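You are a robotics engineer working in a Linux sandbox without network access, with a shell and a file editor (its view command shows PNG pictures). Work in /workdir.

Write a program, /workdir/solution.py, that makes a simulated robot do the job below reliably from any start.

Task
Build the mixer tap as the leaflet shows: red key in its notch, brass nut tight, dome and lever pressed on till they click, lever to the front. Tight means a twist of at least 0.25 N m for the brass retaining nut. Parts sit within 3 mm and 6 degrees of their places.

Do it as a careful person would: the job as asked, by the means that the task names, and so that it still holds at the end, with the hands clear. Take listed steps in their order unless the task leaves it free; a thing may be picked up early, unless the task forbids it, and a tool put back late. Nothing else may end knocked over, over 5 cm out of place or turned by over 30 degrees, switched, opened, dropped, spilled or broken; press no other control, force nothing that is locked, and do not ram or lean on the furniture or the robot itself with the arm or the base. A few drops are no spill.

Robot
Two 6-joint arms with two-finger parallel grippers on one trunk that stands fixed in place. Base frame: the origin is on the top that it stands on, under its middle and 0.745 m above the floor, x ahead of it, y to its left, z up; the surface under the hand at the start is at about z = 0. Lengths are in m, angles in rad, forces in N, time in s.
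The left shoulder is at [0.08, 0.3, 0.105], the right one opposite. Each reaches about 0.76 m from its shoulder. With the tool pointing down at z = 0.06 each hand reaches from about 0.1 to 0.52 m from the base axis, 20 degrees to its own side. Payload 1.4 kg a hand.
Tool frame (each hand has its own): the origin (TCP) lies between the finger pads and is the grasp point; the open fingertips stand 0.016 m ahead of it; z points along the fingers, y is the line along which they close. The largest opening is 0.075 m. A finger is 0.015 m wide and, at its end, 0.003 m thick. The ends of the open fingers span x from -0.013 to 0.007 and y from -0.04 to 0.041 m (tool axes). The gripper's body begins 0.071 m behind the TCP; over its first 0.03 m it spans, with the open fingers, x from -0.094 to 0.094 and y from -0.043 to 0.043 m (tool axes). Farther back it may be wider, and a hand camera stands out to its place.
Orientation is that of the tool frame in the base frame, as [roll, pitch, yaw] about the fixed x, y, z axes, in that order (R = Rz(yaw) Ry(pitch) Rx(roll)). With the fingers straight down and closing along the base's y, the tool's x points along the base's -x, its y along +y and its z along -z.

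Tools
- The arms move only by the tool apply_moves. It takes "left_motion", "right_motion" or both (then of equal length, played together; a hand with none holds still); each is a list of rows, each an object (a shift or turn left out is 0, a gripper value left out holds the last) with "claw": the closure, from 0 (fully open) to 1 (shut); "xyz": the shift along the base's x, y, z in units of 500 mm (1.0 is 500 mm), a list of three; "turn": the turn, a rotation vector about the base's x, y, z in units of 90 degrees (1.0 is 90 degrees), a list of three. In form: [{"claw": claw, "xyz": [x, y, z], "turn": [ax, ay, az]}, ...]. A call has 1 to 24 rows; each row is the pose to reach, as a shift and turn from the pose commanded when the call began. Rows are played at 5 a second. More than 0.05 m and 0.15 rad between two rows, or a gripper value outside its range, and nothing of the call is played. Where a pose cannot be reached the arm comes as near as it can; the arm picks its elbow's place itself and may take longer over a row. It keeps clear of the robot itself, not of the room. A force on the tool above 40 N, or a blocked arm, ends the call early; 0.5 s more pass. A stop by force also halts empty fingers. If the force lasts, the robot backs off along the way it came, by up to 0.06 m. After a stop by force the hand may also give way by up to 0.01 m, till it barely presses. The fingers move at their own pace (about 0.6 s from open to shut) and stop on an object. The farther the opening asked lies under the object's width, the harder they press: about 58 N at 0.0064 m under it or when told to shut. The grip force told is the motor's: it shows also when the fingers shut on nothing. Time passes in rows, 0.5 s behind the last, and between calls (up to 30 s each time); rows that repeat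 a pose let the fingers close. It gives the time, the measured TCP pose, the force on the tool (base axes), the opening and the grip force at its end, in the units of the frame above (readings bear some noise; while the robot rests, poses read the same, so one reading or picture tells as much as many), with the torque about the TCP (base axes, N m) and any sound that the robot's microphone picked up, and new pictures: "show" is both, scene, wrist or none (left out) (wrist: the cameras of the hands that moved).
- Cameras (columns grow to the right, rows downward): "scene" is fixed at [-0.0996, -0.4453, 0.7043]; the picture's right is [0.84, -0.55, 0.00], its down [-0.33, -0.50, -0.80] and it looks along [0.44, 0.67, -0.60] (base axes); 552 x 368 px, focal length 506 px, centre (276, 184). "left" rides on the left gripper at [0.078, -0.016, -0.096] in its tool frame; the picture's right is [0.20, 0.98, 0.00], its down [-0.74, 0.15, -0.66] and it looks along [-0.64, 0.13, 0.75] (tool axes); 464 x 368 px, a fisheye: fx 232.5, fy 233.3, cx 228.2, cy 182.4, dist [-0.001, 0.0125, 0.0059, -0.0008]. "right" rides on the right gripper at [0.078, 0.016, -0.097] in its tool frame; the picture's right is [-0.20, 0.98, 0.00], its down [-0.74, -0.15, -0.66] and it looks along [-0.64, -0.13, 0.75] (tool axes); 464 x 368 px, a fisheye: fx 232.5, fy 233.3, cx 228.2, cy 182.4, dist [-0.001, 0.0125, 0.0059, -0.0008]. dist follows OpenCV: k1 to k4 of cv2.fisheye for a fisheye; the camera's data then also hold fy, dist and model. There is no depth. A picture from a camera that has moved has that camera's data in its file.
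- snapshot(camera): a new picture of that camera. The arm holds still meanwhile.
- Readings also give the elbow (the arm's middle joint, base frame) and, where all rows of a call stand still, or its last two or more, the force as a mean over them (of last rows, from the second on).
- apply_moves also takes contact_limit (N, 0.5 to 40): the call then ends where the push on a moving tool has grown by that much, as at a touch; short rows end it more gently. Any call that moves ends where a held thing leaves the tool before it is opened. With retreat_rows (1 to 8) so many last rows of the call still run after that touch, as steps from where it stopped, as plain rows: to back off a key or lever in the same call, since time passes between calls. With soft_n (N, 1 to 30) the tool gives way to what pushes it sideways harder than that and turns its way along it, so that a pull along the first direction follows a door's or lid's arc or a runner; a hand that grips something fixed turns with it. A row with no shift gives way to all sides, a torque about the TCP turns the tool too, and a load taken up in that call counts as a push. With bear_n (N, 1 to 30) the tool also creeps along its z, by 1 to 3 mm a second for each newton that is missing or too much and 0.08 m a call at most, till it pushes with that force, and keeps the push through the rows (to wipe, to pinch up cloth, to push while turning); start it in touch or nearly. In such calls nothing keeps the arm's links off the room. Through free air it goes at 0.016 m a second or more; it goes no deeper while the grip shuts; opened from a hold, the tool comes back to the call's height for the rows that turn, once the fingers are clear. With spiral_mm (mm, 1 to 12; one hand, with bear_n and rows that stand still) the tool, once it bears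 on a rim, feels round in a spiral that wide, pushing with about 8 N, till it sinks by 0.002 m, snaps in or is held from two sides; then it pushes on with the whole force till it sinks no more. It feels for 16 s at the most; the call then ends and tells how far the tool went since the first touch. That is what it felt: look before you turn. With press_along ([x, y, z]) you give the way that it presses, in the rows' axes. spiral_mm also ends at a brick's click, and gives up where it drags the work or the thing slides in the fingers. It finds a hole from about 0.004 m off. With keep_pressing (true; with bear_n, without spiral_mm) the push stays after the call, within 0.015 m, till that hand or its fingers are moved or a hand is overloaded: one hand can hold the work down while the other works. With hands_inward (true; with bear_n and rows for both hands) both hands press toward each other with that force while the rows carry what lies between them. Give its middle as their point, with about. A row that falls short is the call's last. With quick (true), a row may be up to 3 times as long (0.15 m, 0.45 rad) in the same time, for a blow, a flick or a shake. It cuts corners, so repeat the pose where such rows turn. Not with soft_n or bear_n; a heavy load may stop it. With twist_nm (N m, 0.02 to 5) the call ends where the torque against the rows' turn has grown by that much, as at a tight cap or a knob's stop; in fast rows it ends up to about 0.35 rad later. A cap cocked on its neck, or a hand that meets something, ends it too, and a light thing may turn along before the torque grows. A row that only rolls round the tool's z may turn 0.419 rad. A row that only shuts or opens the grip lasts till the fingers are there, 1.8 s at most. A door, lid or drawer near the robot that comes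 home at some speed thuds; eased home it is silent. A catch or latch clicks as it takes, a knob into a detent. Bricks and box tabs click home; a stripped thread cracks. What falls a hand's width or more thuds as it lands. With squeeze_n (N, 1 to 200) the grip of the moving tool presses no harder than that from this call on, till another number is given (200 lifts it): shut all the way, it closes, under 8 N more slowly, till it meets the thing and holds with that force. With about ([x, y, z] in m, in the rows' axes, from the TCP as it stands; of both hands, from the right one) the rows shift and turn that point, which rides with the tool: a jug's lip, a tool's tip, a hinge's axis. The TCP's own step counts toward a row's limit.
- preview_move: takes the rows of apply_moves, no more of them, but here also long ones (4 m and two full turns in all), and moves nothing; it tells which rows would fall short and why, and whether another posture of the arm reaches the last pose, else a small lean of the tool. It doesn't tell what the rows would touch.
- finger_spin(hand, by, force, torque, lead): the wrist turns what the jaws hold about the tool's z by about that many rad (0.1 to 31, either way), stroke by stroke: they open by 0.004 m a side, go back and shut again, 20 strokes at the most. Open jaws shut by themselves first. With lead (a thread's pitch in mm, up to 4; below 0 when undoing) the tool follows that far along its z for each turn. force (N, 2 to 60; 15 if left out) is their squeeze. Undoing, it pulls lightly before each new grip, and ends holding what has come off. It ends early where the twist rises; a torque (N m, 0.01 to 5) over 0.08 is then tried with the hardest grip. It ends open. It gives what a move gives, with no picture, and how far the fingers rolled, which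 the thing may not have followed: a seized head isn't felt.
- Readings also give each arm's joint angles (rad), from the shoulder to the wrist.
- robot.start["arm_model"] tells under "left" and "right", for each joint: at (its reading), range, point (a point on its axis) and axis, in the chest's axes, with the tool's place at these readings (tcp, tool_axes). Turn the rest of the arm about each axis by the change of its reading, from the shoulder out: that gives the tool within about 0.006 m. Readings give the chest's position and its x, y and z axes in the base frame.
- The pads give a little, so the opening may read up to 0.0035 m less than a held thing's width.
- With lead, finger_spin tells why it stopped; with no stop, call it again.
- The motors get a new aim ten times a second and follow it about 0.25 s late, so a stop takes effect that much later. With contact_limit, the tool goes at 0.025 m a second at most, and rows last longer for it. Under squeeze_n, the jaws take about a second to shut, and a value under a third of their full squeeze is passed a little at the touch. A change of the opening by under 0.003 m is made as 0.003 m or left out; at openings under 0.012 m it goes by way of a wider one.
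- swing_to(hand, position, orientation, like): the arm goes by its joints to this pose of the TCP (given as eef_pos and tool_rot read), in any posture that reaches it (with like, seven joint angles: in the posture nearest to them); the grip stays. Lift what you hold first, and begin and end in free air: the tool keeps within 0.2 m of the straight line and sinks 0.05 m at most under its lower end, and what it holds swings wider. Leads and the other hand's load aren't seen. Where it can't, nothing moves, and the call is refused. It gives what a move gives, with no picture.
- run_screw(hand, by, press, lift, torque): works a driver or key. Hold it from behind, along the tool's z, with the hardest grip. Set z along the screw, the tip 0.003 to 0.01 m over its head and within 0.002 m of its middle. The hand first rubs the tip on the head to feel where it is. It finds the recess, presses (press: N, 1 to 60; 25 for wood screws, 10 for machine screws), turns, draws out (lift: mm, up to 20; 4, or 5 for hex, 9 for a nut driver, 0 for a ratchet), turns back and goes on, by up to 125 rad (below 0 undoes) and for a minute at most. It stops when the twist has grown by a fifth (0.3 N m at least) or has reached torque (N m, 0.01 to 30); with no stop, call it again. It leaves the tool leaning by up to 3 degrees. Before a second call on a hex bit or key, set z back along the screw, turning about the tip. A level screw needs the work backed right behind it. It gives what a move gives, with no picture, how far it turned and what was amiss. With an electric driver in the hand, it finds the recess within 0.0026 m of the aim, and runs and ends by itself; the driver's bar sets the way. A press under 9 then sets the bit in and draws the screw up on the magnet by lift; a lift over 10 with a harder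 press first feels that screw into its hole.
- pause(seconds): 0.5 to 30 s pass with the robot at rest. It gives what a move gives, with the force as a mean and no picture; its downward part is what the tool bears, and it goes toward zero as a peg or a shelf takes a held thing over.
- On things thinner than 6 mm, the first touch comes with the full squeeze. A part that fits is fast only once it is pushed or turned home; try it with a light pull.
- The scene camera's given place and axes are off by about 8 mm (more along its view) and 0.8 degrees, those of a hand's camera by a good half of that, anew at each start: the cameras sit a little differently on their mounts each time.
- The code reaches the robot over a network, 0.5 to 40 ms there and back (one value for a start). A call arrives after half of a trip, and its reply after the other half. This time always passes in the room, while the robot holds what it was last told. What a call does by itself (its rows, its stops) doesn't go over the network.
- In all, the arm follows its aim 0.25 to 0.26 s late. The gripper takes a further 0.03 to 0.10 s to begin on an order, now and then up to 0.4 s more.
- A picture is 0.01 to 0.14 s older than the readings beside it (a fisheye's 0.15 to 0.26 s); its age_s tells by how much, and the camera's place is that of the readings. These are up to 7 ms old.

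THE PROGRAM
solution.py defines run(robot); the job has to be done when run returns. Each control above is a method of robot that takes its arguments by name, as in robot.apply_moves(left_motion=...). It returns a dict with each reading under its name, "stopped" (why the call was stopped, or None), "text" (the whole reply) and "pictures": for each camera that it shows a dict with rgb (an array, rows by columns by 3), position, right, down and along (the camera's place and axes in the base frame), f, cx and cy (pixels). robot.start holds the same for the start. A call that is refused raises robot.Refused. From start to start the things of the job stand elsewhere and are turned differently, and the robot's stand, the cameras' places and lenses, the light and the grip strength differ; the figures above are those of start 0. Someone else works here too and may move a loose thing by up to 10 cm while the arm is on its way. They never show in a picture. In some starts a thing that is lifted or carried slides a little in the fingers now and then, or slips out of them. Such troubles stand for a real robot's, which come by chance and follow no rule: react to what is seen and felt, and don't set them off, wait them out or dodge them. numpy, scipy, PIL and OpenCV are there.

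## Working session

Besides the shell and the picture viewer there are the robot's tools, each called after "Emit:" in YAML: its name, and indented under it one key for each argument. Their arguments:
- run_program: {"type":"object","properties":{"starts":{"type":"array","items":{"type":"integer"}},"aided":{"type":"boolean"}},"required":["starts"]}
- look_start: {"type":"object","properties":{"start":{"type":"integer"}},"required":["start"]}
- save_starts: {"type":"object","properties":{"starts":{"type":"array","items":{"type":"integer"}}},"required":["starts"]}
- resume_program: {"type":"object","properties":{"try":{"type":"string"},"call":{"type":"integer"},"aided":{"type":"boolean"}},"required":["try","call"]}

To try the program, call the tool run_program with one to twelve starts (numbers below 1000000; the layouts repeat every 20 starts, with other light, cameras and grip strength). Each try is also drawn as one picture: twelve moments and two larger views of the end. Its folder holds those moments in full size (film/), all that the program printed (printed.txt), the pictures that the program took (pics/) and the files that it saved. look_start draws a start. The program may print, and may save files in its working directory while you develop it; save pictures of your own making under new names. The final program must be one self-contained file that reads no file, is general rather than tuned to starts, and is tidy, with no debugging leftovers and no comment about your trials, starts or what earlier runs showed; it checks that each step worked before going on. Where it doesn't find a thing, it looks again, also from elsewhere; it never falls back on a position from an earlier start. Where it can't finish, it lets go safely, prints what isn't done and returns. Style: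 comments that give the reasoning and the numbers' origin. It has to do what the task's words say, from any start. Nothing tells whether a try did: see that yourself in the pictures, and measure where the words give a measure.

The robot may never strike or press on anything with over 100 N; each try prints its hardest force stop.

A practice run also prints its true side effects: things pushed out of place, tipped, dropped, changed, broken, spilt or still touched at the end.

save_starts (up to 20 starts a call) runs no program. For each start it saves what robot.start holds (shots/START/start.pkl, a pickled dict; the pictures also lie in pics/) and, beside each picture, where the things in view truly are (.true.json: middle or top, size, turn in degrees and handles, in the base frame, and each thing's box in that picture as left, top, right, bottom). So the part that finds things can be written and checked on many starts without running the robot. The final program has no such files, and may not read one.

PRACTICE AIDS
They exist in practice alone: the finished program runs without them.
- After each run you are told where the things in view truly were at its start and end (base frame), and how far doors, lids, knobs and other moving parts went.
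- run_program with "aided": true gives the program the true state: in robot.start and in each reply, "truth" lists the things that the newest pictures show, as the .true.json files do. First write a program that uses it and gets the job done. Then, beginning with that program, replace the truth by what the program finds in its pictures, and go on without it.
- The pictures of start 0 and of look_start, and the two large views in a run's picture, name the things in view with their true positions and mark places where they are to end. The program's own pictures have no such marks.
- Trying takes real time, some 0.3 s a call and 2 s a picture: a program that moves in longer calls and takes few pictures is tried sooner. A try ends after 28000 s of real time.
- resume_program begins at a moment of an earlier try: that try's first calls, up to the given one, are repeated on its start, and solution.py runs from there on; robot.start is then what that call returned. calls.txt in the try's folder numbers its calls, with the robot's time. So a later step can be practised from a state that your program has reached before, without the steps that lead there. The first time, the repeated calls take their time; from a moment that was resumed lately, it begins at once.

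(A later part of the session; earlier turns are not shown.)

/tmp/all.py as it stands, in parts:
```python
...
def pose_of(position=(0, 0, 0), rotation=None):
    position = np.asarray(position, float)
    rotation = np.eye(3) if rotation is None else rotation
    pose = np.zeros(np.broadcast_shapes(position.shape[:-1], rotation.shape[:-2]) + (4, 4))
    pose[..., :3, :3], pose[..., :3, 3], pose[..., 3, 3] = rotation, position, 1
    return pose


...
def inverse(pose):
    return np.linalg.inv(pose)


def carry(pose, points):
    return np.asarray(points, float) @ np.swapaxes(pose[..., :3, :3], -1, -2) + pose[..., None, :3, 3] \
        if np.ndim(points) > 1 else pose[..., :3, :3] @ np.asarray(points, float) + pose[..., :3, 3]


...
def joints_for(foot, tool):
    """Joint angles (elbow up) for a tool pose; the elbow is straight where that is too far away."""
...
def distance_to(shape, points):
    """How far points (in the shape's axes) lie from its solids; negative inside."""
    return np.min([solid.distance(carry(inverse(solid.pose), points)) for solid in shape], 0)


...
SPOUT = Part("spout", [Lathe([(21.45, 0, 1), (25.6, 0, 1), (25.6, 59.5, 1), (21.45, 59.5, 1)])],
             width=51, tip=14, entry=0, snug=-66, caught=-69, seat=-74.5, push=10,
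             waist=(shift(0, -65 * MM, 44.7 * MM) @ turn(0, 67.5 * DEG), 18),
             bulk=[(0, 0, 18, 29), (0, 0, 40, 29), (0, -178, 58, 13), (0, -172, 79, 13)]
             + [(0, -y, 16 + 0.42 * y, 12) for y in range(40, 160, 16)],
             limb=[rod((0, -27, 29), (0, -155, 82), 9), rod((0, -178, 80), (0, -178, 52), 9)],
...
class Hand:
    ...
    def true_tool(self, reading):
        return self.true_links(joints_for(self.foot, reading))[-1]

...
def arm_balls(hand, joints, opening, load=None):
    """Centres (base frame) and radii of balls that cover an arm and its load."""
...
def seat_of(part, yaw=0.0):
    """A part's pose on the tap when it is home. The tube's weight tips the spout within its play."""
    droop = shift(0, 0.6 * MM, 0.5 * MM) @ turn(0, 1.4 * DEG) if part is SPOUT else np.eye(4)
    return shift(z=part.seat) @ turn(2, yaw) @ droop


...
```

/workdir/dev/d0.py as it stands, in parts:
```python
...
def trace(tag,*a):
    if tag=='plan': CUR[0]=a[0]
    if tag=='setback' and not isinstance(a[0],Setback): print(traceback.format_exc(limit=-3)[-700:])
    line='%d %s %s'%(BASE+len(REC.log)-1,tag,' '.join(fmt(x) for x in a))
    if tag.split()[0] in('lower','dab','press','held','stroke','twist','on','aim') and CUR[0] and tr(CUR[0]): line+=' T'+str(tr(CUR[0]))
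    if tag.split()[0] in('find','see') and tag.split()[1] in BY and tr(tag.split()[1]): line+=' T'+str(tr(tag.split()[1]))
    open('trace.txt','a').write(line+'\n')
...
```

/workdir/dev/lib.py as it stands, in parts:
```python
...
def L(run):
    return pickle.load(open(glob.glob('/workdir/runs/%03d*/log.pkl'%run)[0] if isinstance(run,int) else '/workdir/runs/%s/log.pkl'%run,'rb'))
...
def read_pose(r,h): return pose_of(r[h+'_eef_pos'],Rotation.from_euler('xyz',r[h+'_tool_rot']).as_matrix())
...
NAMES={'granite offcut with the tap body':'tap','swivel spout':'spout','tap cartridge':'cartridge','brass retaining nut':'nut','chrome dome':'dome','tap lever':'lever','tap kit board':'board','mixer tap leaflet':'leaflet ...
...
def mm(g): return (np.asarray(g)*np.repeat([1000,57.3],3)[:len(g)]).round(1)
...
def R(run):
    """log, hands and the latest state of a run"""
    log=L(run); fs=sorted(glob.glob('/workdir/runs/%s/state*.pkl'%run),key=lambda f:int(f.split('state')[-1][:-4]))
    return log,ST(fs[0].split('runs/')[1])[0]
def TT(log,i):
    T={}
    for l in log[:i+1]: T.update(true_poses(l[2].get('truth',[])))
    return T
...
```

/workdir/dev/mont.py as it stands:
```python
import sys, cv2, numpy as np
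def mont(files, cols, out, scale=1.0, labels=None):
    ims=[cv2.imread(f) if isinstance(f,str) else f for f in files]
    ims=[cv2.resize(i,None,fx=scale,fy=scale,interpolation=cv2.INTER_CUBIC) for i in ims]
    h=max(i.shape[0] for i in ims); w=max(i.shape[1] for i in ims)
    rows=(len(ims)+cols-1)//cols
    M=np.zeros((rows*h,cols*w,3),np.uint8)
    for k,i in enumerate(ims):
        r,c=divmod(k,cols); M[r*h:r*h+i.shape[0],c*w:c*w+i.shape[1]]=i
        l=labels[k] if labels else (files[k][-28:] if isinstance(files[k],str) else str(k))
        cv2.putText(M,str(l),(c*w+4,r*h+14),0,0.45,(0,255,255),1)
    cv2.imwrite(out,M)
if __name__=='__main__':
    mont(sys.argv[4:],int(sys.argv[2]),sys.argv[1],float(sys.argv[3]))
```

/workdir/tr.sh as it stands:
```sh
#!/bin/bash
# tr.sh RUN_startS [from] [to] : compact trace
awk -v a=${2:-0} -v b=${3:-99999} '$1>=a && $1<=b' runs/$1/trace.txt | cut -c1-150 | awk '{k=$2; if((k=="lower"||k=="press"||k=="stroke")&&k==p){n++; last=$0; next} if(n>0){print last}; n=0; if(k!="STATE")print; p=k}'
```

```bash
cd /workdir && ./tr.sh 032_start43 0 | grep -v "^[0-9]* \(lower\|press\|stroke\|dab\)" | cut -c1-150 | tail -120 | head -90
```

```text
169 see cartridge [1.5 -2.2 -2.1 -0.4 -0.3 0.1] 0.44 T([0.498, -0.094, 0.025], 44.0, 90, 0.0)
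174 held [-0.4 -0.3 -0.8 -0 1.6 -0] 0.69 T([0.499, -0.096, 0.077], 44.0, 90, 0.052)
174 meet 0.27
176 held [0 -0.1 -0.3 0 -1 0.1] 0.63 T([0.267, -0.019, 0.229], 84.0, 61, 0.194)
179 see cartridge [-0.1 -1.3 0.3 -0.7 -0.3 0] 0.44 T([0.267, -0.019, 0.229], 84.0, 61, 0.193)
182 see cartridge [-0.4 0 -0.1 -0.1 0.1 -0.3] 0.42 T([0.267, -0.019, 0.229], 84.0, 61, 0.193)
185 see cartridge [-0.4 -0.3 -0.2 -0 0.3 -0.5] 0.40 T([0.267, -0.019, 0.229], 84.0, 61, 0.193)
191 held [-1.1 -0.2 -0.5 0 -1.2 -0] 0.53 T([0.268, -0.019, 0.229], 67.0, 61, 0.191)
193 held [0.5 -0 -1.5 0 0.4 -0] 0.52 T([0.192, 0.031, 0.083], 120.0, 2, 0.049)
232 tap [360.6 109.5 144.2 0.3 -0.2 -123.7] 0.53
232 find cartridge [191.6 30.8 -1.5 0 0 120] 0.55 0.4815525 T([0.192, 0.032, 0.034], 121.0, 0, 0.0)
232 find nut [465.7 -181.5 11.4 0 0 0] 0.73 1.00 T([0.464, -0.181, 0.016], -143.0, 0, 0.009)
232 find dome [339 -211.1 10.1 0 0 90] 0.47 1.00 T([0.337, -0.211, 0.023], -113.0, 0, 0.009)
232 find lever [387.9 -100.1 9.5 -0 -0 -90.1] 0.45 1.00 T([0.344, -0.1, 0.025], -90.0, 0, 0.009)
245 find cartridge [191.9 31 0.6 0 0 120] 0.43 1.6524019 T([0.192, 0.032, 0.034], 121.0, 0, 0.0)
245 plan cartridge left 3.25 28.00 True False
248 see cartridge [-2.9 -2 -2 -0.6 -0 1.1] 0.48 T([0.192, 0.032, 0.034], 121.0, 0, 0.0)
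250 see cartridge [-0.4 -0.5 -0.3 -0.3 -0.1 0.4] 0.47 T([0.192, 0.032, 0.034], 121.0, 0, 0.0)
253 see cartridge [0.1 -0.1 -0.2 0.2 -0.5 -0.3] 0.44 T([0.192, 0.032, 0.034], 121.0, 0, 0.0)
257 held [-0.6 0.3 -0 -0.2 0.6 0.1] 0.50 T([0.192, 0.033, 0.084], 122.0, 0, 0.05)
259 held [0.2 -0.1 -0.5 0.1 1.1 -0.1] 0.52 T([0.353, 0.111, 0.206], -123.0, 0, 0.173)
259 see tap [-0.2 -0.2 1.2 -0.2 0.1 0.1] 0.42
262 held [0.1 -0.1 -0.3 0 0.2 -0] 0.53 T([0.357, 0.112, 0.192], -123.0, 2, 0.158)
262 see tap [-0.6 -0.7 0 -0.1 0.1 -0.1] 0.42
268 held [0.1 -0.1 -0.2 0.1 0.1 -0] 0.55 T([0.357, 0.112, 0.185], -123.0, 2, 0.151)
268 see tap [-0.6 -0.7 0.1 -0 0.1 -0.2] 0.39
294 see tap [-0.5 0.8 -0.2 0 -0.3 -0] 0.45
294 on tap cartridge [-0 -0.1 -34.1 0.3 -0.2 1.7] 0.59 [0 -0.1 -32.7 1.8 -0.1 1.8] 0.60 T([0.357, 0.111, 0.143], -123.0, 2, 0.109)
294 plan nut right 5.53 40.00 True False
298 see nut [-2.5 0.3 1.5 0 0 0] 0.83 T([0.464, -0.181, 0.016], -143.0, 0, 0.009)
300 see nut [0.2 0.3 -0.4 0 0 0] 0.71 T([0.464, -0.181, 0.016], -143.0, 0, 0.009)
303 see nut [-0.6 -0.4 0.1 0 0 0] 0.69 T([0.464, -0.181, 0.016], -143.0, 0, 0.009)
307 held [-0.5 -0 -0.4 0 0 -0] 0.79 T([0.462, -0.181, 0.062], -143.0, 1, 0.054)
309 held [-0.2 0 0.2 -0 -0.1 0] 0.70 T([0.361, 0.112, 0.201], -139.0, 1, 0.194)
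309 see tap [0.4 1.7 2 0.1 -0.1 -0.3] 0.53
315 held [-0 -0 0.1 -0 -0 0] 0.70 T([0.359, 0.113, 0.189], -140.0, 0, 0.182)
315 see tap [1.8 -1 -0 0.2 -0.1 0.4] 0.52
321 held [0 0 -0 -0 0.1 0] 0.69 T([0.361, 0.112, 0.178], -139.0, 1, 0.171)
321 see tap [0.2 -0.1 -0.2 0.1 0.1 0.2] 0.53
331 held [0.2 0 -0.2 -0 0.1 0] 0.63 T([0.361, 0.112, 0.156], -139.0, 1, 0.149)
347 see tap [-0.9 0.8 -0.2 -0.2 -0 0.1] 0.52
347 on tap nut [0.5 -0 -4.1 -0.1 0.5 -0] 0.71 [0.5 -0.1 -4 -0.2 0.9 -0] 0.71 T([0.359, 0.11, 0.147], -139.0, 0, 0.14)
352 see tap [-0.4 -2 -2.8 0 0.3 -0.1] 0.43
354 see tap [0.5 0.3 0.1 -0 0.2 -0.4] 0.47
440 twist [0 0.2 0.42 0.51 0.44 0.44 0.47 0.51 0.49 0.48 0.57] 9.15 T([0.359, 0.11, 0.141], -149.0, 0, 0.134)
445 see tap [1.5 0.5 -0.2 -0 0.3 0.1] 0.45
445 on tap nut [0.3 -0.3 -10.3 0.5 -0 0] 0.46 [0.5 -0.5 -10 2 1.1 0] 0.49 T([0.359, 0.11, 0.141], -149.0, 0, 0.134)
445 plan dome right 4.28 36.00 True False
450 see dome [-1.8 0.9 -0.4 0 0 0] 0.58 T([0.337, -0.211, 0.023], -113.0, 0, 0.009)
453 see dome [0 -0.1 -0.1 0 0 0] 0.56 T([0.337, -0.211, 0.023], -113.0, 0, 0.009)
455 see dome [-0.6 -0.5 0.3 0 0 0] 0.55 T([0.337, -0.211, 0.023], -113.0, 0, 0.009)
458 held [-0.5 -0.2 -0.8 0 -0.4 -0] 0.62 T([0.336, -0.211, 0.071], -113.0, 0, 0.056)
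460 held [0.5 0 -0.3 -0 -2.3 0] 0.66 T([0.363, 0.108, 0.196], -75.0, 2, 0.181)
460 see tap [-2.3 1.4 3.5 0.1 -0.6 0.4] 0.56
462 held [0 0.1 -0 -0 0.1 0] 0.60 T([0.361, 0.111, 0.185], -74.0, 0, 0.17)
462 see tap [-0.3 0.3 0.1 -0 -0.2 0.1] 0.56
466 held [0.1 0 0.1 0 0.2 -0] 0.62 T([0.36, 0.112, 0.178], -74.0, 0, 0.163)
466 see tap [1.1 -0.8 0.2 0.1 -0 -0.1] 0.57
479 held [0.1 -0.1 0.2 0 0.4 -0] 0.69 T([0.36, 0.111, 0.161], -74.0, 0, 0.147)
494 !!  snap 
498 see tap [1.2 0.1 -0.9 -0 0.1 -0.2] 0.61
498 on tap dome [0.2 -0.3 -15.4 0.2 0.4 0] 0.52 [0.1 -0.2 -15.1 0.5 1.4 0] 0.54 T([0.359, 0.11, 0.144], -74.0, 0, 0.129)
498 plan lever left 3.98 28.00 True False
503 see lever [-1.5 -2.1 1.1 0 0 0.4] 0.44 T([0.344, -0.1, 0.025], -90.0, 0, 0.009)
506 see lever [1.5 0.1 -1.1 0 0 -0] 0.43 T([0.344, -0.1, 0.025], -90.0, 0, 0.009)
509 see lever [1.6 0.1 -0.1 0 0 -0.6] 0.38 T([0.344, -0.1, 0.025], -90.0, 0, 0.009)
513 held [-0.2 0.8 -2.4 0.1 -0.8 -0.4] 0.57 T([0.342, -0.098, 0.07], -90.0, 1, 0.053)
515 held [-0.5 -0.5 0.9 0 0.7 0.1] 0.47 T([0.326, 0.134, 0.225], -123.0, 0, 0.209)
515 see tap [0 -1.5 -1.9 -0.3 0.5 0.1] 0.33
515 setback the tap is not where it was
533 tap [360.8 109.2 146.1 0.7 -0.1 -123.8] 0.44
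535 held [0.2 -0.2 -0.2 0.1 -0.1 0] 0.47 T([0.323, 0.136, 0.219], -123.0, 0, 0.203)
535 see tap [0.2 -2 -1.8 -0.2 0.5 0.1] 0.34
535 setback the tap is not where it was
553 tap [360.5 109 145.9 0.7 -0.1 -123.6] 0.40
555 held [0 0.1 0.1 -0 -4 -0.1] 0.51 T([0.136, 0.041, 0.067], -150.0, 2, 0.049)
566 plan lever left 1.12 24.00 True False
569 see lever [-0.3 2 -2.2 0 0 -0.5] 0.45 T([0.138, 0.039, 0.016], -150.0, 0, 0.0)
572 see lever [-0.3 0.5 0.8 0 0 -0.3] 0.41 T([0.138, 0.039, 0.016], -150.0, 0, 0.0)
574 see lever [0.4 0 0.3 0 0 0.2] 0.41 T([0.138, 0.039, 0.016], -150.0, 0, 0.0)
577 held [-0.6 0.2 0.6 0.1 -2.5 0.4] 0.54 T([0.137, 0.042, 0.059], -150.0, 1, 0.042)
579 held [-0.7 0.3 1.2 0.2 -0.5 0.3] 0.49 T([0.325, 0.13, 0.224], -122.0, 2, 0.206)
579 see tap [0.1 -0.8 -1.9 -0 0.1 0] 0.33
579 setback the tap is not where it was
595 tap [361 110.1 145.9 0.7 -0.1 -123.7] 0.43
597 held [-0.4 0 0.6 -0 -0.1 0] 0.47 T([0.323, 0.131, 0.222], -122.0, 2, 0.204)
597 see tap [-1.2 -1.6 -1.7 -0.1 -0 -0] 0.35
597 setback the tap is not where it was
613 tap [360.6 108.6 146.4 0.7 -0.1 -123.9] 0.45
615 held [0.3 -0.3 -0.9 -0.3 0.3 -0.2] 0.55 T([0.136, 0.039, 0.074], -148.0, 2, 0.056)
```

```bash
cd /workdir && for s in 32 33 34 35 41 42; do echo "== $s"; cat runs/032_start$s/printed.txt; ls runs/032_start$s; ls runs/032_start$s/pics | tail -2; tail -5 runs/032_start$s/trace.txt | cut -c1-150; done; ls -la runs/032_start32/.link | tail -5; free -m; nproc
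```

```text
== 32
Setback: stopped in row 1 (left hand): the held thing left the tool
to drop []
Setback: the spout has slipped too far in the fingers
Setback: stopped in row 3 (right hand): the held thing left the tool
first.pkl
pics
printed.txt
solution.py
state107.pkl
state149.pkl
state210.pkl
state222.pkl
state257.pkl
state270.pkl
state90.pkl
trace.txt
370_right.json
370_right.png
316 tap [303.1 168.9 144.4 0.1 -0.5 55.6] 0.52
316 find nut [458.3 -223 10 -0 -0 -90] 0.73 1.00 T([0.455, -0.223, 0.016], -171.0, 0, 0.009)
316 find dome [343.4 -213.1 8.1 0 0 180] 0.43 1.00 T([0.34, -0.212, 0.023], -89.0, 0, 0.009)
316 find lever [381.1 -81.4 10.7 0 0 -82.9] 0.42 1.00 T([0.338, -0.086, 0.025], -83.0, 0, 0.009)
316 find cartridge [469.6 -72.4 27.3 -87.6 -83.4 122] 0.57 2.198618 T([0.44, -0.092, 0.028], 130.0, 90, 0.002)
== 33
to drop ['spout', 'cartridge', 'dome', 'lever']
Setback: dropped on purpose
Setback: the left arm finds no clear way
Setback: dropped on purpose
first.pkl
pics
printed.txt
solution.py
state101.pkl
state112.pkl
state183.pkl
state224.pkl
state265.pkl
state279.pkl
state305.pkl
state48.pkl
trace.txt
390_right.json
390_right.png
337 tap [378.3 95.5 143.4 0.1 0 -168.3] 0.56
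337 find nut [420.3 -154 12 0 0 45] 0.78 1.00 T([0.419, -0.154, 0.016], -92.0, 0, 0.009)
337 find dome [329.3 -130.9 7.8 0 0 -45] 0.50 1.00 T([0.326, -0.13, 0.023], -114.0, 0, 0.009)
337 find lever [353.6 -62.4 9.3 -0 -0 -92.4] 0.49 1.00 T([0.312, -0.06, 0.025], -92.0, 0, 0.009)
337 find cartridge [475.8 -26.6 28.6 -55.6 105.9 -125] 0.59 2.0916648 T([0.493, -0.054, 0.028], -146.0, 90, 0.003)
== 34
to drop ['cartridge', 'nut']
Setback: dropped on purpose
Setback: dropped on purpose
first.pkl
pics
printed.txt
solution.py
state156.pkl
state167.pkl
state246.pkl
state259.pkl
state278.pkl
state300.pkl
state314.pkl
state44.pkl
state80.pkl
state93.pkl
trace.txt
403_right.json
403_right.png
315 setback dropped on purpose
348 tap [287.4 117.8 143.7 0.2 -0 87.3] 0.53
348 find dome [330.9 -233.2 8.6 0 0 180] 0.47 1.00 T([0.328, -0.232, 0.023], -90.0, 0, 0.009)
348 find lever [360.8 -142.5 8.6 0 0 -89.3] 0.54 1.00 T([0.317, -0.142, 0.025], -90.0, 0, 0.009)
348 find nut [451 -197.5 9.5 0 0 -24.6] 0.77 1.00 T([0.448, -0.197, 0.016], -86.0, 0, 0.009)
== 35
to drop ['cartridge', 'nut', 'lever']
Setback: the spout has slipped too far in the fingers
Setback: the spout has slipped in the fingers
Setback: the cartridge is not where it was
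Setback: dropped on purpose
first.pkl
pics
printed.txt
solution.py
state106.pkl
state160.pkl
state171.pkl
state207.pkl
state221.pkl
state257.pkl
state274.pkl
state44.pkl
state63.pkl
state89.pkl
trace.txt
358_right.json
358_right.png
306 tap [346.7 94.1 143.4 -0.5 -0.2 -166.6] 0.50
306 find nut [398.9 -160.1 11 -0 -0 -90] 0.69 1.00 T([0.398, -0.16, 0.016], -12.0, 0, 0.009)
306 find dome [306.3 -139.7 10 0 0 45] 0.51 1.00 T([0.305, -0.14, 0.023], -90.0, 0, 0.009)
306 find lever [337.1 -49.6 9.4 0 0 -89.7] 0.48 1.00 T([0.294, -0.05, 0.025], -90.0, 0, 0.009)
306 find cartridge [397.5 23.6 30.3 41.2 -84.4 4.6] 0.58 1.0018696 T([0.368, 0.007, 0.025], -63.0, 93, -0.002)
== 41
to drop ['nut', 'dome']
Setback: the spout has slipped in the fingers on its way down
Setback: dropped on purpose
Setback: stopped in row 8 (left hand): the held thing left the tool
Setback: the nut is not between the fingers
first.pkl
pics
printed.txt
solution.py
state116.pkl
state130.pkl
state182.pkl
state199.pkl
state219.pkl
state230.pkl
state270.pkl
state325.pkl
state47.pkl
state83.pkl
trace.txt
430_right.json
430_right.png
375 tap [252.9 89 143.8 0.1 -0.3 142.9] 0.37
379 tap [252.9 89 143.8 0.1 -0.3 142.9] 0.37
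382 tap [252.9 89 143.8 0.1 -0.3 142.9] 0.37
385 find dome [308 -193.1 9.7 -0 -0 -90] 0.54 1.00 T([0.306, -0.195, 0.023], 166.0, 0, 0.009)
385 find lever [329.1 -81.6 10.2 -0 -0 -90.6] 0.55 1.00 T([0.287, -0.083, 0.025], -90.0, 0, 0.009)
== 42
to drop ['cartridge', 'nut', 'dome', 'lever']
Setback: the cartridge is not where it was
Setback: dropped on purpose
Setback: the cartridge is not where it was
first.pkl
pics
printed.txt
solution.py
state131.pkl
state144.pkl
state193.pkl
state47.pkl
state81.pkl
state95.pkl
trace.txt
253_left.json
253_left.png
193 find cartridge [312.5 5.3 29.1 90.8 -49.8 42.2] 0.26 1.00 T([0.4, 0.117, 0.057], 62.0, 90, 0.032)
193 STATE located
193 plan cartridge right 4.30 85.00 True True
196 see cartridge [5.8 4.8 -2.6 -1 -1.8 -0.3] 0.16 T([0.4, 0.117, 0.057], 62.0, 90, 0.032)
196 setback the cartridge is not where it was
-rw-r--r-- 1 agent agent   223 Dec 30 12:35 call97
-rw-r--r-- 1 agent agent   226 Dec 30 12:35 call98
-rw-r--r-- 1 agent agent   227 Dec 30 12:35 call99
-rw-r--r-- 1 agent agent     5 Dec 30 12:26 pid
-rw-r--r-- 1 agent agent     0 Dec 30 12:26 up
               total        used        free      shared  buff/cache   available
Mem:            3984         342        3634          13         242        3641
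Swap:              0           0           0
2
```

```bash
cd /workdir && cat > /tmp/a.py <<'EOF'
exec(open('/workdir/dev/lib.py').read())
log=L('032_start39')
for i in range(484,512):
    n,kw,r=log[i]; T={NAMES.get(t['name']):t for t in r.get('truth',[])}
    side='left' if 'left_motion' in kw else 'right'
    print(i,side,len(kw.get(side+'_motion',[])),r.get('heard'),np.round(r[side+'_eef_pos'],3),r[side+'_contact_force'],[(k,T[k]['centre'],T[k]['tilt']) for k in('dome','spout') if k in T])
print(log[491][2]['text'][:900]); print(log[495][2]['text'][:300])
import collections
for run in sorted(glob.glob('runs/03*/trace.txt')+glob.glob('runs/027*/trace.txt')):
    ls=[l.strip() for l in open(run) if ' !! ' in l and ('pop' in l or 'snap' in l or 'click' in l)]
    print(run.split('/')[1],[l[:22] for l in ls])
EOF
OMP_NUM_THREADS=1 python3 /tmp/a.py
```

```text
484 left 2 None [0.323 0.137 0.16 ] [1.2, -0.1, 0.5] [('dome', [0.325, 0.149, 0.144], 0), ('spout', [0.359, 0.074, 0.113], 2)]
485 left 4 None [0.32  0.14  0.211] [-4.0, 3.6, -5.7] [('dome', [0.325, 0.149, 0.144], 0), ('spout', [0.359, 0.074, 0.113], 2)]
486 left 2 None [0.32  0.14  0.211] [-1.7, 1.2, -1.4] [('dome', [0.325, 0.149, 0.144], 0), ('spout', [0.359, 0.074, 0.113], 2)]
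487 right 2 None [ 0.308 -0.501  0.239] [0.6, -0.1, 1.8] [('dome', [0.325, 0.149, 0.144], 0), ('spout', [0.359, 0.074, 0.113], 2)]
488 left 12 None [0.31  0.5   0.239] [2.9, 1.0, 3.6] [('dome', [0.325, 0.149, 0.144], 0), ('spout', [0.359, 0.074, 0.113], 2)]
489 right 17 None [ 0.367 -0.06   0.082] [-0.4, -1.8, 0.0] [('dome', [0.325, 0.149, 0.144], 0), ('spout', [0.359, 0.074, 0.113], 2)]
490 right 2 None [ 0.367 -0.06   0.081] [0.0, -1.0, 1.2] [('dome', [0.325, 0.149, 0.144], 0), ('spout', [0.359, 0.074, 0.113], 2)]
491 right 2 pop [ 0.38  -0.05   0.059] [-0.6, -0.5, 3.5] [('dome', [0.325, 0.149, 0.144], 1), ('spout', [0.363, 0.077, 0.113], 2)]
492 right 1 None [ 0.381 -0.05   0.057] [0.0, -0.5, 6.3] [('dome', [0.325, 0.149, 0.144], 1), ('spout', [0.364, 0.077, 0.113], 2)]
493 right 1 None [ 0.381 -0.049  0.057] [-1.3, 1.8, 7.9] [('dome', [0.325, 0.149, 0.144], 1), ('spout', [0.364, 0.077, 0.113], 2)]
494 right 1 None [ 0.362 -0.064  0.025] [-0.8, -1.0, 3.9] [('dome', [0.325, 0.149, 0.144], 1), ('spout', [0.366, 0.078, 0.113], 1)]
495 right 1 snap [ 0.363 -0.064  0.03 ] [-2.4, -1.6, -1.4] [('dome', [0.325, 0.149, 0.144], 0), ('spout', [0.366, 0.078, 0.113], 1)]
496 right 2 None [ 0.362 -0.063  0.03 ] [0.2, 0.7, -0.4] [('dome', [0.325, 0.149, 0.144], 0), ('spout', [0.366, 0.078, 0.113], 1)]
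497 right 1 None [ 0.368 -0.058  0.033] [5.4, 3.1, -0.3] [('dome', [0.325, 0.149, 0.144], 0), ('spout', [0.366, 0.078, 0.113], 1)]
498 right 1 None [ 0.369 -0.058  0.032] [0.5, 0.8, 1.7] [('dome', [0.325, 0.149, 0.144], 0), ('spout', [0.366, 0.078, 0.113], 1)]
499 right 1 None [ 0.368 -0.058  0.031] [0.3, 0.2, 0.3] [('dome', [0.325, 0.149, 0.144], 0), ('spout', [0.366, 0.078, 0.113], 1)]
500 right 2 None [ 0.368 -0.058  0.031] [-0.2, -0.4, 0.4] [('dome', [0.325, 0.149, 0.144], 0), ('spout', [0.366, 0.078, 0.113], 1)]
501 right 1 None [ 0.37  -0.056  0.029] [-1.2, -2.2, 1.5] [('dome', [0.325, 0.149, 0.144], 0), ('spout', [0.366, 0.078, 0.113], 1)]
502 right 1 None [ 0.374 -0.056  0.029] [-0.8, -0.5, -0.5] [('dome', [0.325, 0.149, 0.144], 0), ('spout', [0.366, 0.078, 0.113], 1)]
503 right 1 None [ 0.374 -0.055  0.03 ] [3.9, 1.9, -0.9] [('dome', [0.325, 0.149, 0.144], 0), ('spout', [0.366, 0.078, 0.113], 1)]
504 right 1 None [ 0.375 -0.056  0.029] [0.7, 0.6, 0.5] [('dome', [0.325, 0.149, 0.144], 0), ('spout', [0.366, 0.078, 0.113], 1)]
505 right 1 None [ 0.373 -0.056  0.029] [2.3, 1.5, 0.2] [('dome', [0.325, 0.149, 0.144], 0), ('spout', [0.366, 0.078, 0.113], 1)]
506 right 2 None [ 0.374 -0.058  0.028] [1.7, 0.5, -0.4] [('dome', [0.325, 0.149, 0.144], 0), ('spout', [0.366, 0.078, 0.113], 1)]
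507 right 3 None [ 0.37  -0.062  0.071] [4.1, 4.1, -0.8] [('dome', [0.325, 0.149, 0.144], 0), ('spout', [0.366, 0.078, 0.113], 1)]
508 right 2 None [ 0.37  -0.061  0.071] [0.8, 0.9, -2.0] [('dome', [0.325, 0.149, 0.144], 0), ('spout', [0.366, 0.078, 0.113], 1)]
509 right 11 None [0.183 0.014 0.124] [0.8, -0.9, 2.5] [('dome', [0.325, 0.149, 0.144], 0), ('spout', [0.366, 0.078, 0.113], 1)]
510 left 1 None [0.309 0.498 0.233] [0.8, 0.1, 2.5] [('dome', [0.325, 0.149, 0.144], 0), ('spout', [0.366, 0.078, 0.113], 1)]
511 right 1 None [0.183 0.014 0.124] [0.9, 0.1, 0.9] [('dome', [0.325, 0.149, 0.144], 0), ('spout', [0.366, 0.078, 0.113], 1)]
time_s: 880.6
left_eef_pos: [0.3101, 0.5002, 0.2385]
left_tool_rot: [2.789, 0.222, 2.05]
left_contact_force: [0.1, 1.1, 0.0]
left_moment: [0.0, 0.01, -0.01]
left_gripper_width: 0.0744
left_grip_force: 0.1
left_joint angles: [-0.686, -0.042, 0.0, 1.438, 1.433, 1.295, -1.693]
left_elbow: [0.0669, 0.306, 0.3691]
right_eef_pos: [0.3796, -0.0496, 0.0587]
right_tool_rot: [3.091, 0.648, -2.777]
right_contact_force: [-0.6, -0.5, 3.5]
right_moment: [0.15, 0.0, 0.06]
right_gripper_width: 0.0588
right_grip_force: 0.0
right_joint angles: [0.696, 0.157, 0.0, 2.012, 0.337, 1.719, 0.267]
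right_elbow: [0.1069, -0.2608, 0.366]
right joints allow a turn about the tool's z of: [1.745, -2.443]
chest position: [0.0, 0.0002, 0.1049]
chest axes: [[1.0, 0.0, 0.0], [0.0, 1.0, 0.0], [0.0, 0.0, 1.0]]
heard: pop
time_s: 884.2
left_eef_pos: [0.3101, 0.5002, 0.2384]
left_tool_rot: [2.789, 0.222, 2.05]
left_contact_force: [0.4, -0.5, 2.0]
left_moment: [0.04, 0.02, 0.01]
left_gripper_width: 0.0744
left_grip_force: 0.2
left_joint angles: [-0.686, -0.042, 0.0, 1.438, 1.433, 1.295, -1.693]
left_elbow: [0.0669, 0.3
027_start0 []
027_start1 ['373 !!  snap', '456 !!  snap']
027_start11 ['386 !!  snap', '430 !!  snap']
027_start12 ['396 !!  snap', '471 !!  snap']
027_start18 ['474 !!  snap', '536 !!  snap']
027_start19 []
027_start3 ['459 !!  snap', '506 !!  snap']
027_start5 ['375 !!  snap', '455 !!  snap']
027_start6 []
027_start7 []
027_start8 []
027_start9 ['397 !!  snap', '465 !!  snap']
031_start20 []
031_start21 ['360 !!  snap', '431 !!  snap']
031_start22 ['369 !!  snap', '387 !!  pop', '389 !!  snap', '395 !!  pop', '396 !!  snap', '440 !!  snap']
031_start23 ['387 !!  snap', '437 !!  snap', '448 !!  pop', '450 !!  snap']
031_start24 ['523 !!  snap', '591 !!  snap']
031_start25 ['448 !!  snap', '522 !!  snap']
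031_start26 ['595 !!  snap', '642 !!  snap']
031_start27 []
031_start28 ['422 !!  snap', '509 !!  snap']
031_start29 ['336 !!  snap', '486 !!  snap']
031_start30 ['375 !!  snap', '418 !!  snap']
031_start31 ['382 !!  snap', '432 !!  snap']
032_start32 []
032_start33 []
032_start34 []
032_start35 []
032_start36 ['512 !!  snap']
032_start37 ['720 !!  snap', '864 !!  snap']
032_start38 ['1161 !!  snap', '1206 !!  snap']
032_start39 ['482 !!  snap', '491 !!  pop', '495 !!  snap']
032_start40 ['706 !!  snap', '918 !!  snap']
032_start41 []
032_start42 []
032_start43 ['494 !!  snap']
```

```bash
cd /workdir && ./tr.sh 032_start39 330 420 | cut -c1-150; cat runs/032_start39/printed.txt
```

```text
330 held [-0.8 0.3 0.1 0.1 -1.7 -0] 0.48 T([0.343, -0.147, 0.083], -88.0, 1, 0.067)
331 DROP dome 9 12
331 setback dropped on purpose
363 tap [325.9 149.1 143.6 0.2 -0.1 25.3] 0.51
363 find lever [371.3 -56.7 9.7 0 0 -87.8] 0.53 1.00 T([0.328, -0.057, 0.025], -88.0, 0, 0.009)
363 find dome [323.4 147.2 132.4 1.5 4 70.4] 0.40 1.00 T([0.065, 0.129, 0.014], 122.0, 0, 0.0)
366 see tap [0.2 -3.1 -1.2 0.1 -0.2 -0.3] 0.53
372 see tap [0.7 0.6 0.7 0 0.2 0.2] 0.54
378 lower [-0.2 -1.4 -4 -0.3 -0.1 -0.2] [-4.2 3.3 -4.1] T([0.065, 0.129, 0.014], 122.0, 0, 0.0)
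383 lower [-0.2 0 -20.7 0.1 -0.2 -0] [1.2 0 0.7] T([0.065, 0.129, 0.014], 122.0, 0, 0.0)
387 see tap [0.1 -0.4 -0.1 -0.1 0.1 -0.1] 0.58
387 on tap dome [0.1 0.2 -9.5 -0.2 -0 0] 0.36 [0.3 -0.1 -9.7 -1.3 -1.2 0] 0.38 T([0.065, 0.129, 0.014], 122.0, 0, 0.0)
387 setback the dome does not go home
420 tap [326 147.8 144 0.2 -0.1 25.1] 0.49
420 find lever [369.3 -56.2 10.9 0 0 -87.7] 0.53 1.00 T([0.328, -0.057, 0.025], -88.0, 0, 0.009)
420 find dome [68.4 127.2 1.4 1.6 -5 -88.6] 0.61 1.00 T([0.065, 0.129, 0.014], 122.0, 0, 0.0)
to drop ['dome', 'lever']
Setback: dropped on purpose
Setback: the dome does not go home
Setback: dropped on purpose
The tap is built.
real 2394 s
```

```bash
cd /workdir && cat > /tmp/a.py <<'EOF'
exec(open('/workdir/dev/lib.py').read())
for run,calls,side in (('032_start39',range(489,497),'right'),('031_start22',range(383,398),None),('031_start23',range(444,453),None)):
    log,hands=R(run); print(run)
    for i in calls:
        n,kw,r=log[i]; sd=side or ('left' if 'left_motion' in kw else 'right'); h=hands[sd]
        T=TT(log,i); q=joints_for(h.foot,read_pose(r,sd)); c,rad=arm_balls(h,q,r[sd+'_gripper_width'])
        t={NAMES.get(t['name']):t for l in log[:i+1] for t in l[2].get('truth',[])}
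        d=t['spout']['centre'][:2]-T['tap'][:2,3]; sp=pose_of(T['tap'][:3,3])@seat_of(SPOUT,np.arctan2(d[0],-d[1]))
        dist=distance_to(SPOUT.shape,carry(inverse(sp),c))-rad; k=dist.argmin(); tool=h.true_tool(read_pose(r,sd))
        print(i,sd,r.get('heard'),'room %.1f'%(dist[k]*1000),'ball',mm(carry(inverse(tool),c[k])),'tube end in tool',mm(carry(inverse(tool)@sp,np.array([0,-0.172,0.085]))),r[sd+'_contact_force'],round(r[sd+'_gripper_width'],3))
EOF
OMP_NUM_THREADS=1 python3 /tmp/a.py
```

```text
032_start39
489 right None room 23.3 ball [-36.   39.5 -52. ] tube end in tool [-77.8  31.5 -25.7] [-0.4, -1.8, 0.0] 0.059
490 right None room 23.2 ball [-36.   39.5 -52. ] tube end in tool [-77.9  31.6 -26. ] [0.0, -1.0, 1.2] 0.059
491 right pop room 21.8 ball [-36.   39.4 -52. ] tube end in tool [-88.7  28.6 -43.3] [-0.6, -0.5, 3.5] 0.059
492 right None room 22.2 ball [-36.   39.4 -52. ] tube end in tool [-90.1  30.  -43.2] [0.0, -0.5, 6.3] 0.059
493 right None room 22.8 ball [-36.   39.4 -52. ] tube end in tool [-90.8  28.9 -43.7] [-1.3, 1.8, 7.9] 0.059
494 right None room 26.6 ball [-68.  32. -93.] tube end in tool [-125.2   31.2  -67.9] [-0.8, -1.0, 3.9] 0.059
495 right snap room 27.4 ball [-68.  32. -93.] tube end in tool [-122.8   32.   -62.8] [-2.4, -1.6, -1.4] 0.059
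496 right None room 27.6 ball [-68.  32. -93.] tube end in tool [-123.    30.8  -63. ] [0.2, 0.7, -0.4] 0.059
031_start22
383 right None room 20.4 ball [  85.   16. -104.] tube end in tool [ 45.6  51.7 -92.1] [-0.8, -0.2, -3.3] 0.04
384 right None room 20.3 ball [  85.   16. -104.] tube end in tool [ 45.7  51.7 -92.2] [0.2, 0.2, -2.0] 0.04
385 right None room 28.0 ball [-68. -32. -93.] tube end in tool [-106.2  -43.2  -46.5] [1.5, 0.6, 0.3] 0.04
386 right None room 28.1 ball [-68. -32. -93.] tube end in tool [-106.4  -43.   -46.4] [-0.1, -0.7, -1.7] 0.04
387 right pop room 3.6 ball [-68. -32. -93.] tube end in tool [-111.8  -46.   -93.5] [-0.2, -1.4, 1.0] 0.04
388 right None room 1.5 ball [-68. -32. -93.] tube end in tool [-110.6  -45.8 -100.9] [0.6, -0.9, -0.4] 0.04
389 right snap room 0.7 ball [-68. -32. -93.] tube end in tool [-110.3  -45.6 -104. ] [2.2, 1.2, -0.4] 0.04
390 right None room 1.8 ball [-68. -32. -93.] tube end in tool [-111.6  -46.3 -106.6] [1.6, 0.8, 1.1] 0.04
391 right None room 2.2 ball [-68. -32. -93.] tube end in tool [-112.5  -44.8 -106.3] [-0.4, 0.3, 3.8] 0.04
392 right None room 2.0 ball [-68. -32. -93.] tube end in tool [-112.2  -44.8 -106.4] [0.4, 0.9, 3.2] 0.04
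393 right None room 1.0 ball [-68. -32. -93.] tube end in tool [-111.1  -45.5 -106.5] [-2.2, -1.4, -0.5] 0.04
394 right None room -0.8 ball [-68. -32. -93.] tube end in tool [-109.3  -45.7 -108.7] [-0.1, -0.8, 0.6] 0.059
395 right pop room 16.8 ball [-68. -32. -93.] tube end in tool [-105.8  -36.2  -59. ] [-1.3, 0.2, -0.7] 0.059
396 left snap room 283.5 ball [ -77.3 -247.1 -200.2] tube end in tool [-417.1 -331.8   85.9] [0.5, -1.1, 1.4] 0.059
397 right None room 86.7 ball [ -4.  -31.4   8. ] tube end in tool [-85.3 -28.4  68.1] [-0.8, 0.2, -2.8] 0.059
031_start23
444 left None room 38.8 ball [ 3.  29.4 11. ] tube end in tool [43.2  0.8 36.9] [0.2, -1.0, 1.5] 0.055
445 left None room 19.0 ball [  3.  -29.5  11. ] tube end in tool [32.8 -1.5 10.7] [3.9, -1.0, 3.8] 0.055
446 left None room 13.8 ball [ -4.  -29.5   8. ] tube end in tool [ 23.3  -1.9 -12.3] [1.2, 0.4, 2.5] 0.055
447 left None room -1.7 ball [ -4.  -12.5   8. ] tube end in tool [ 22.3  -0.4 -12.3] [-1.0, -0.3, 0.0] 0.021
448 left pop room -2.5 ball [-4.  12.4  8. ] tube end in tool [ 22.3   0.9 -12. ] [-1.8, 1.3, 0.2] 0.021
449 left None room -1.7 ball [-4.  12.3  8. ] tube end in tool [ 22.3   0.  -11.8] [-0.2, 1.8, 0.7] 0.021
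450 left snap room 15.3 ball [-4.  29.4  8. ] tube end in tool [ 22.3  -0.  -11.8] [-0.7, 0.9, -1.3] 0.055
451 left None room 37.4 ball [ 3.  29.4 11. ] tube end in tool [43.4  0.6 34.1] [-1.1, 2.8, -5.0] 0.055
452 left None room 37.5 ball [ 3.  29.4 11. ] tube end in tool [43.4  0.3 34. ] [-1.2, 0.4, -1.4] 0.055
```

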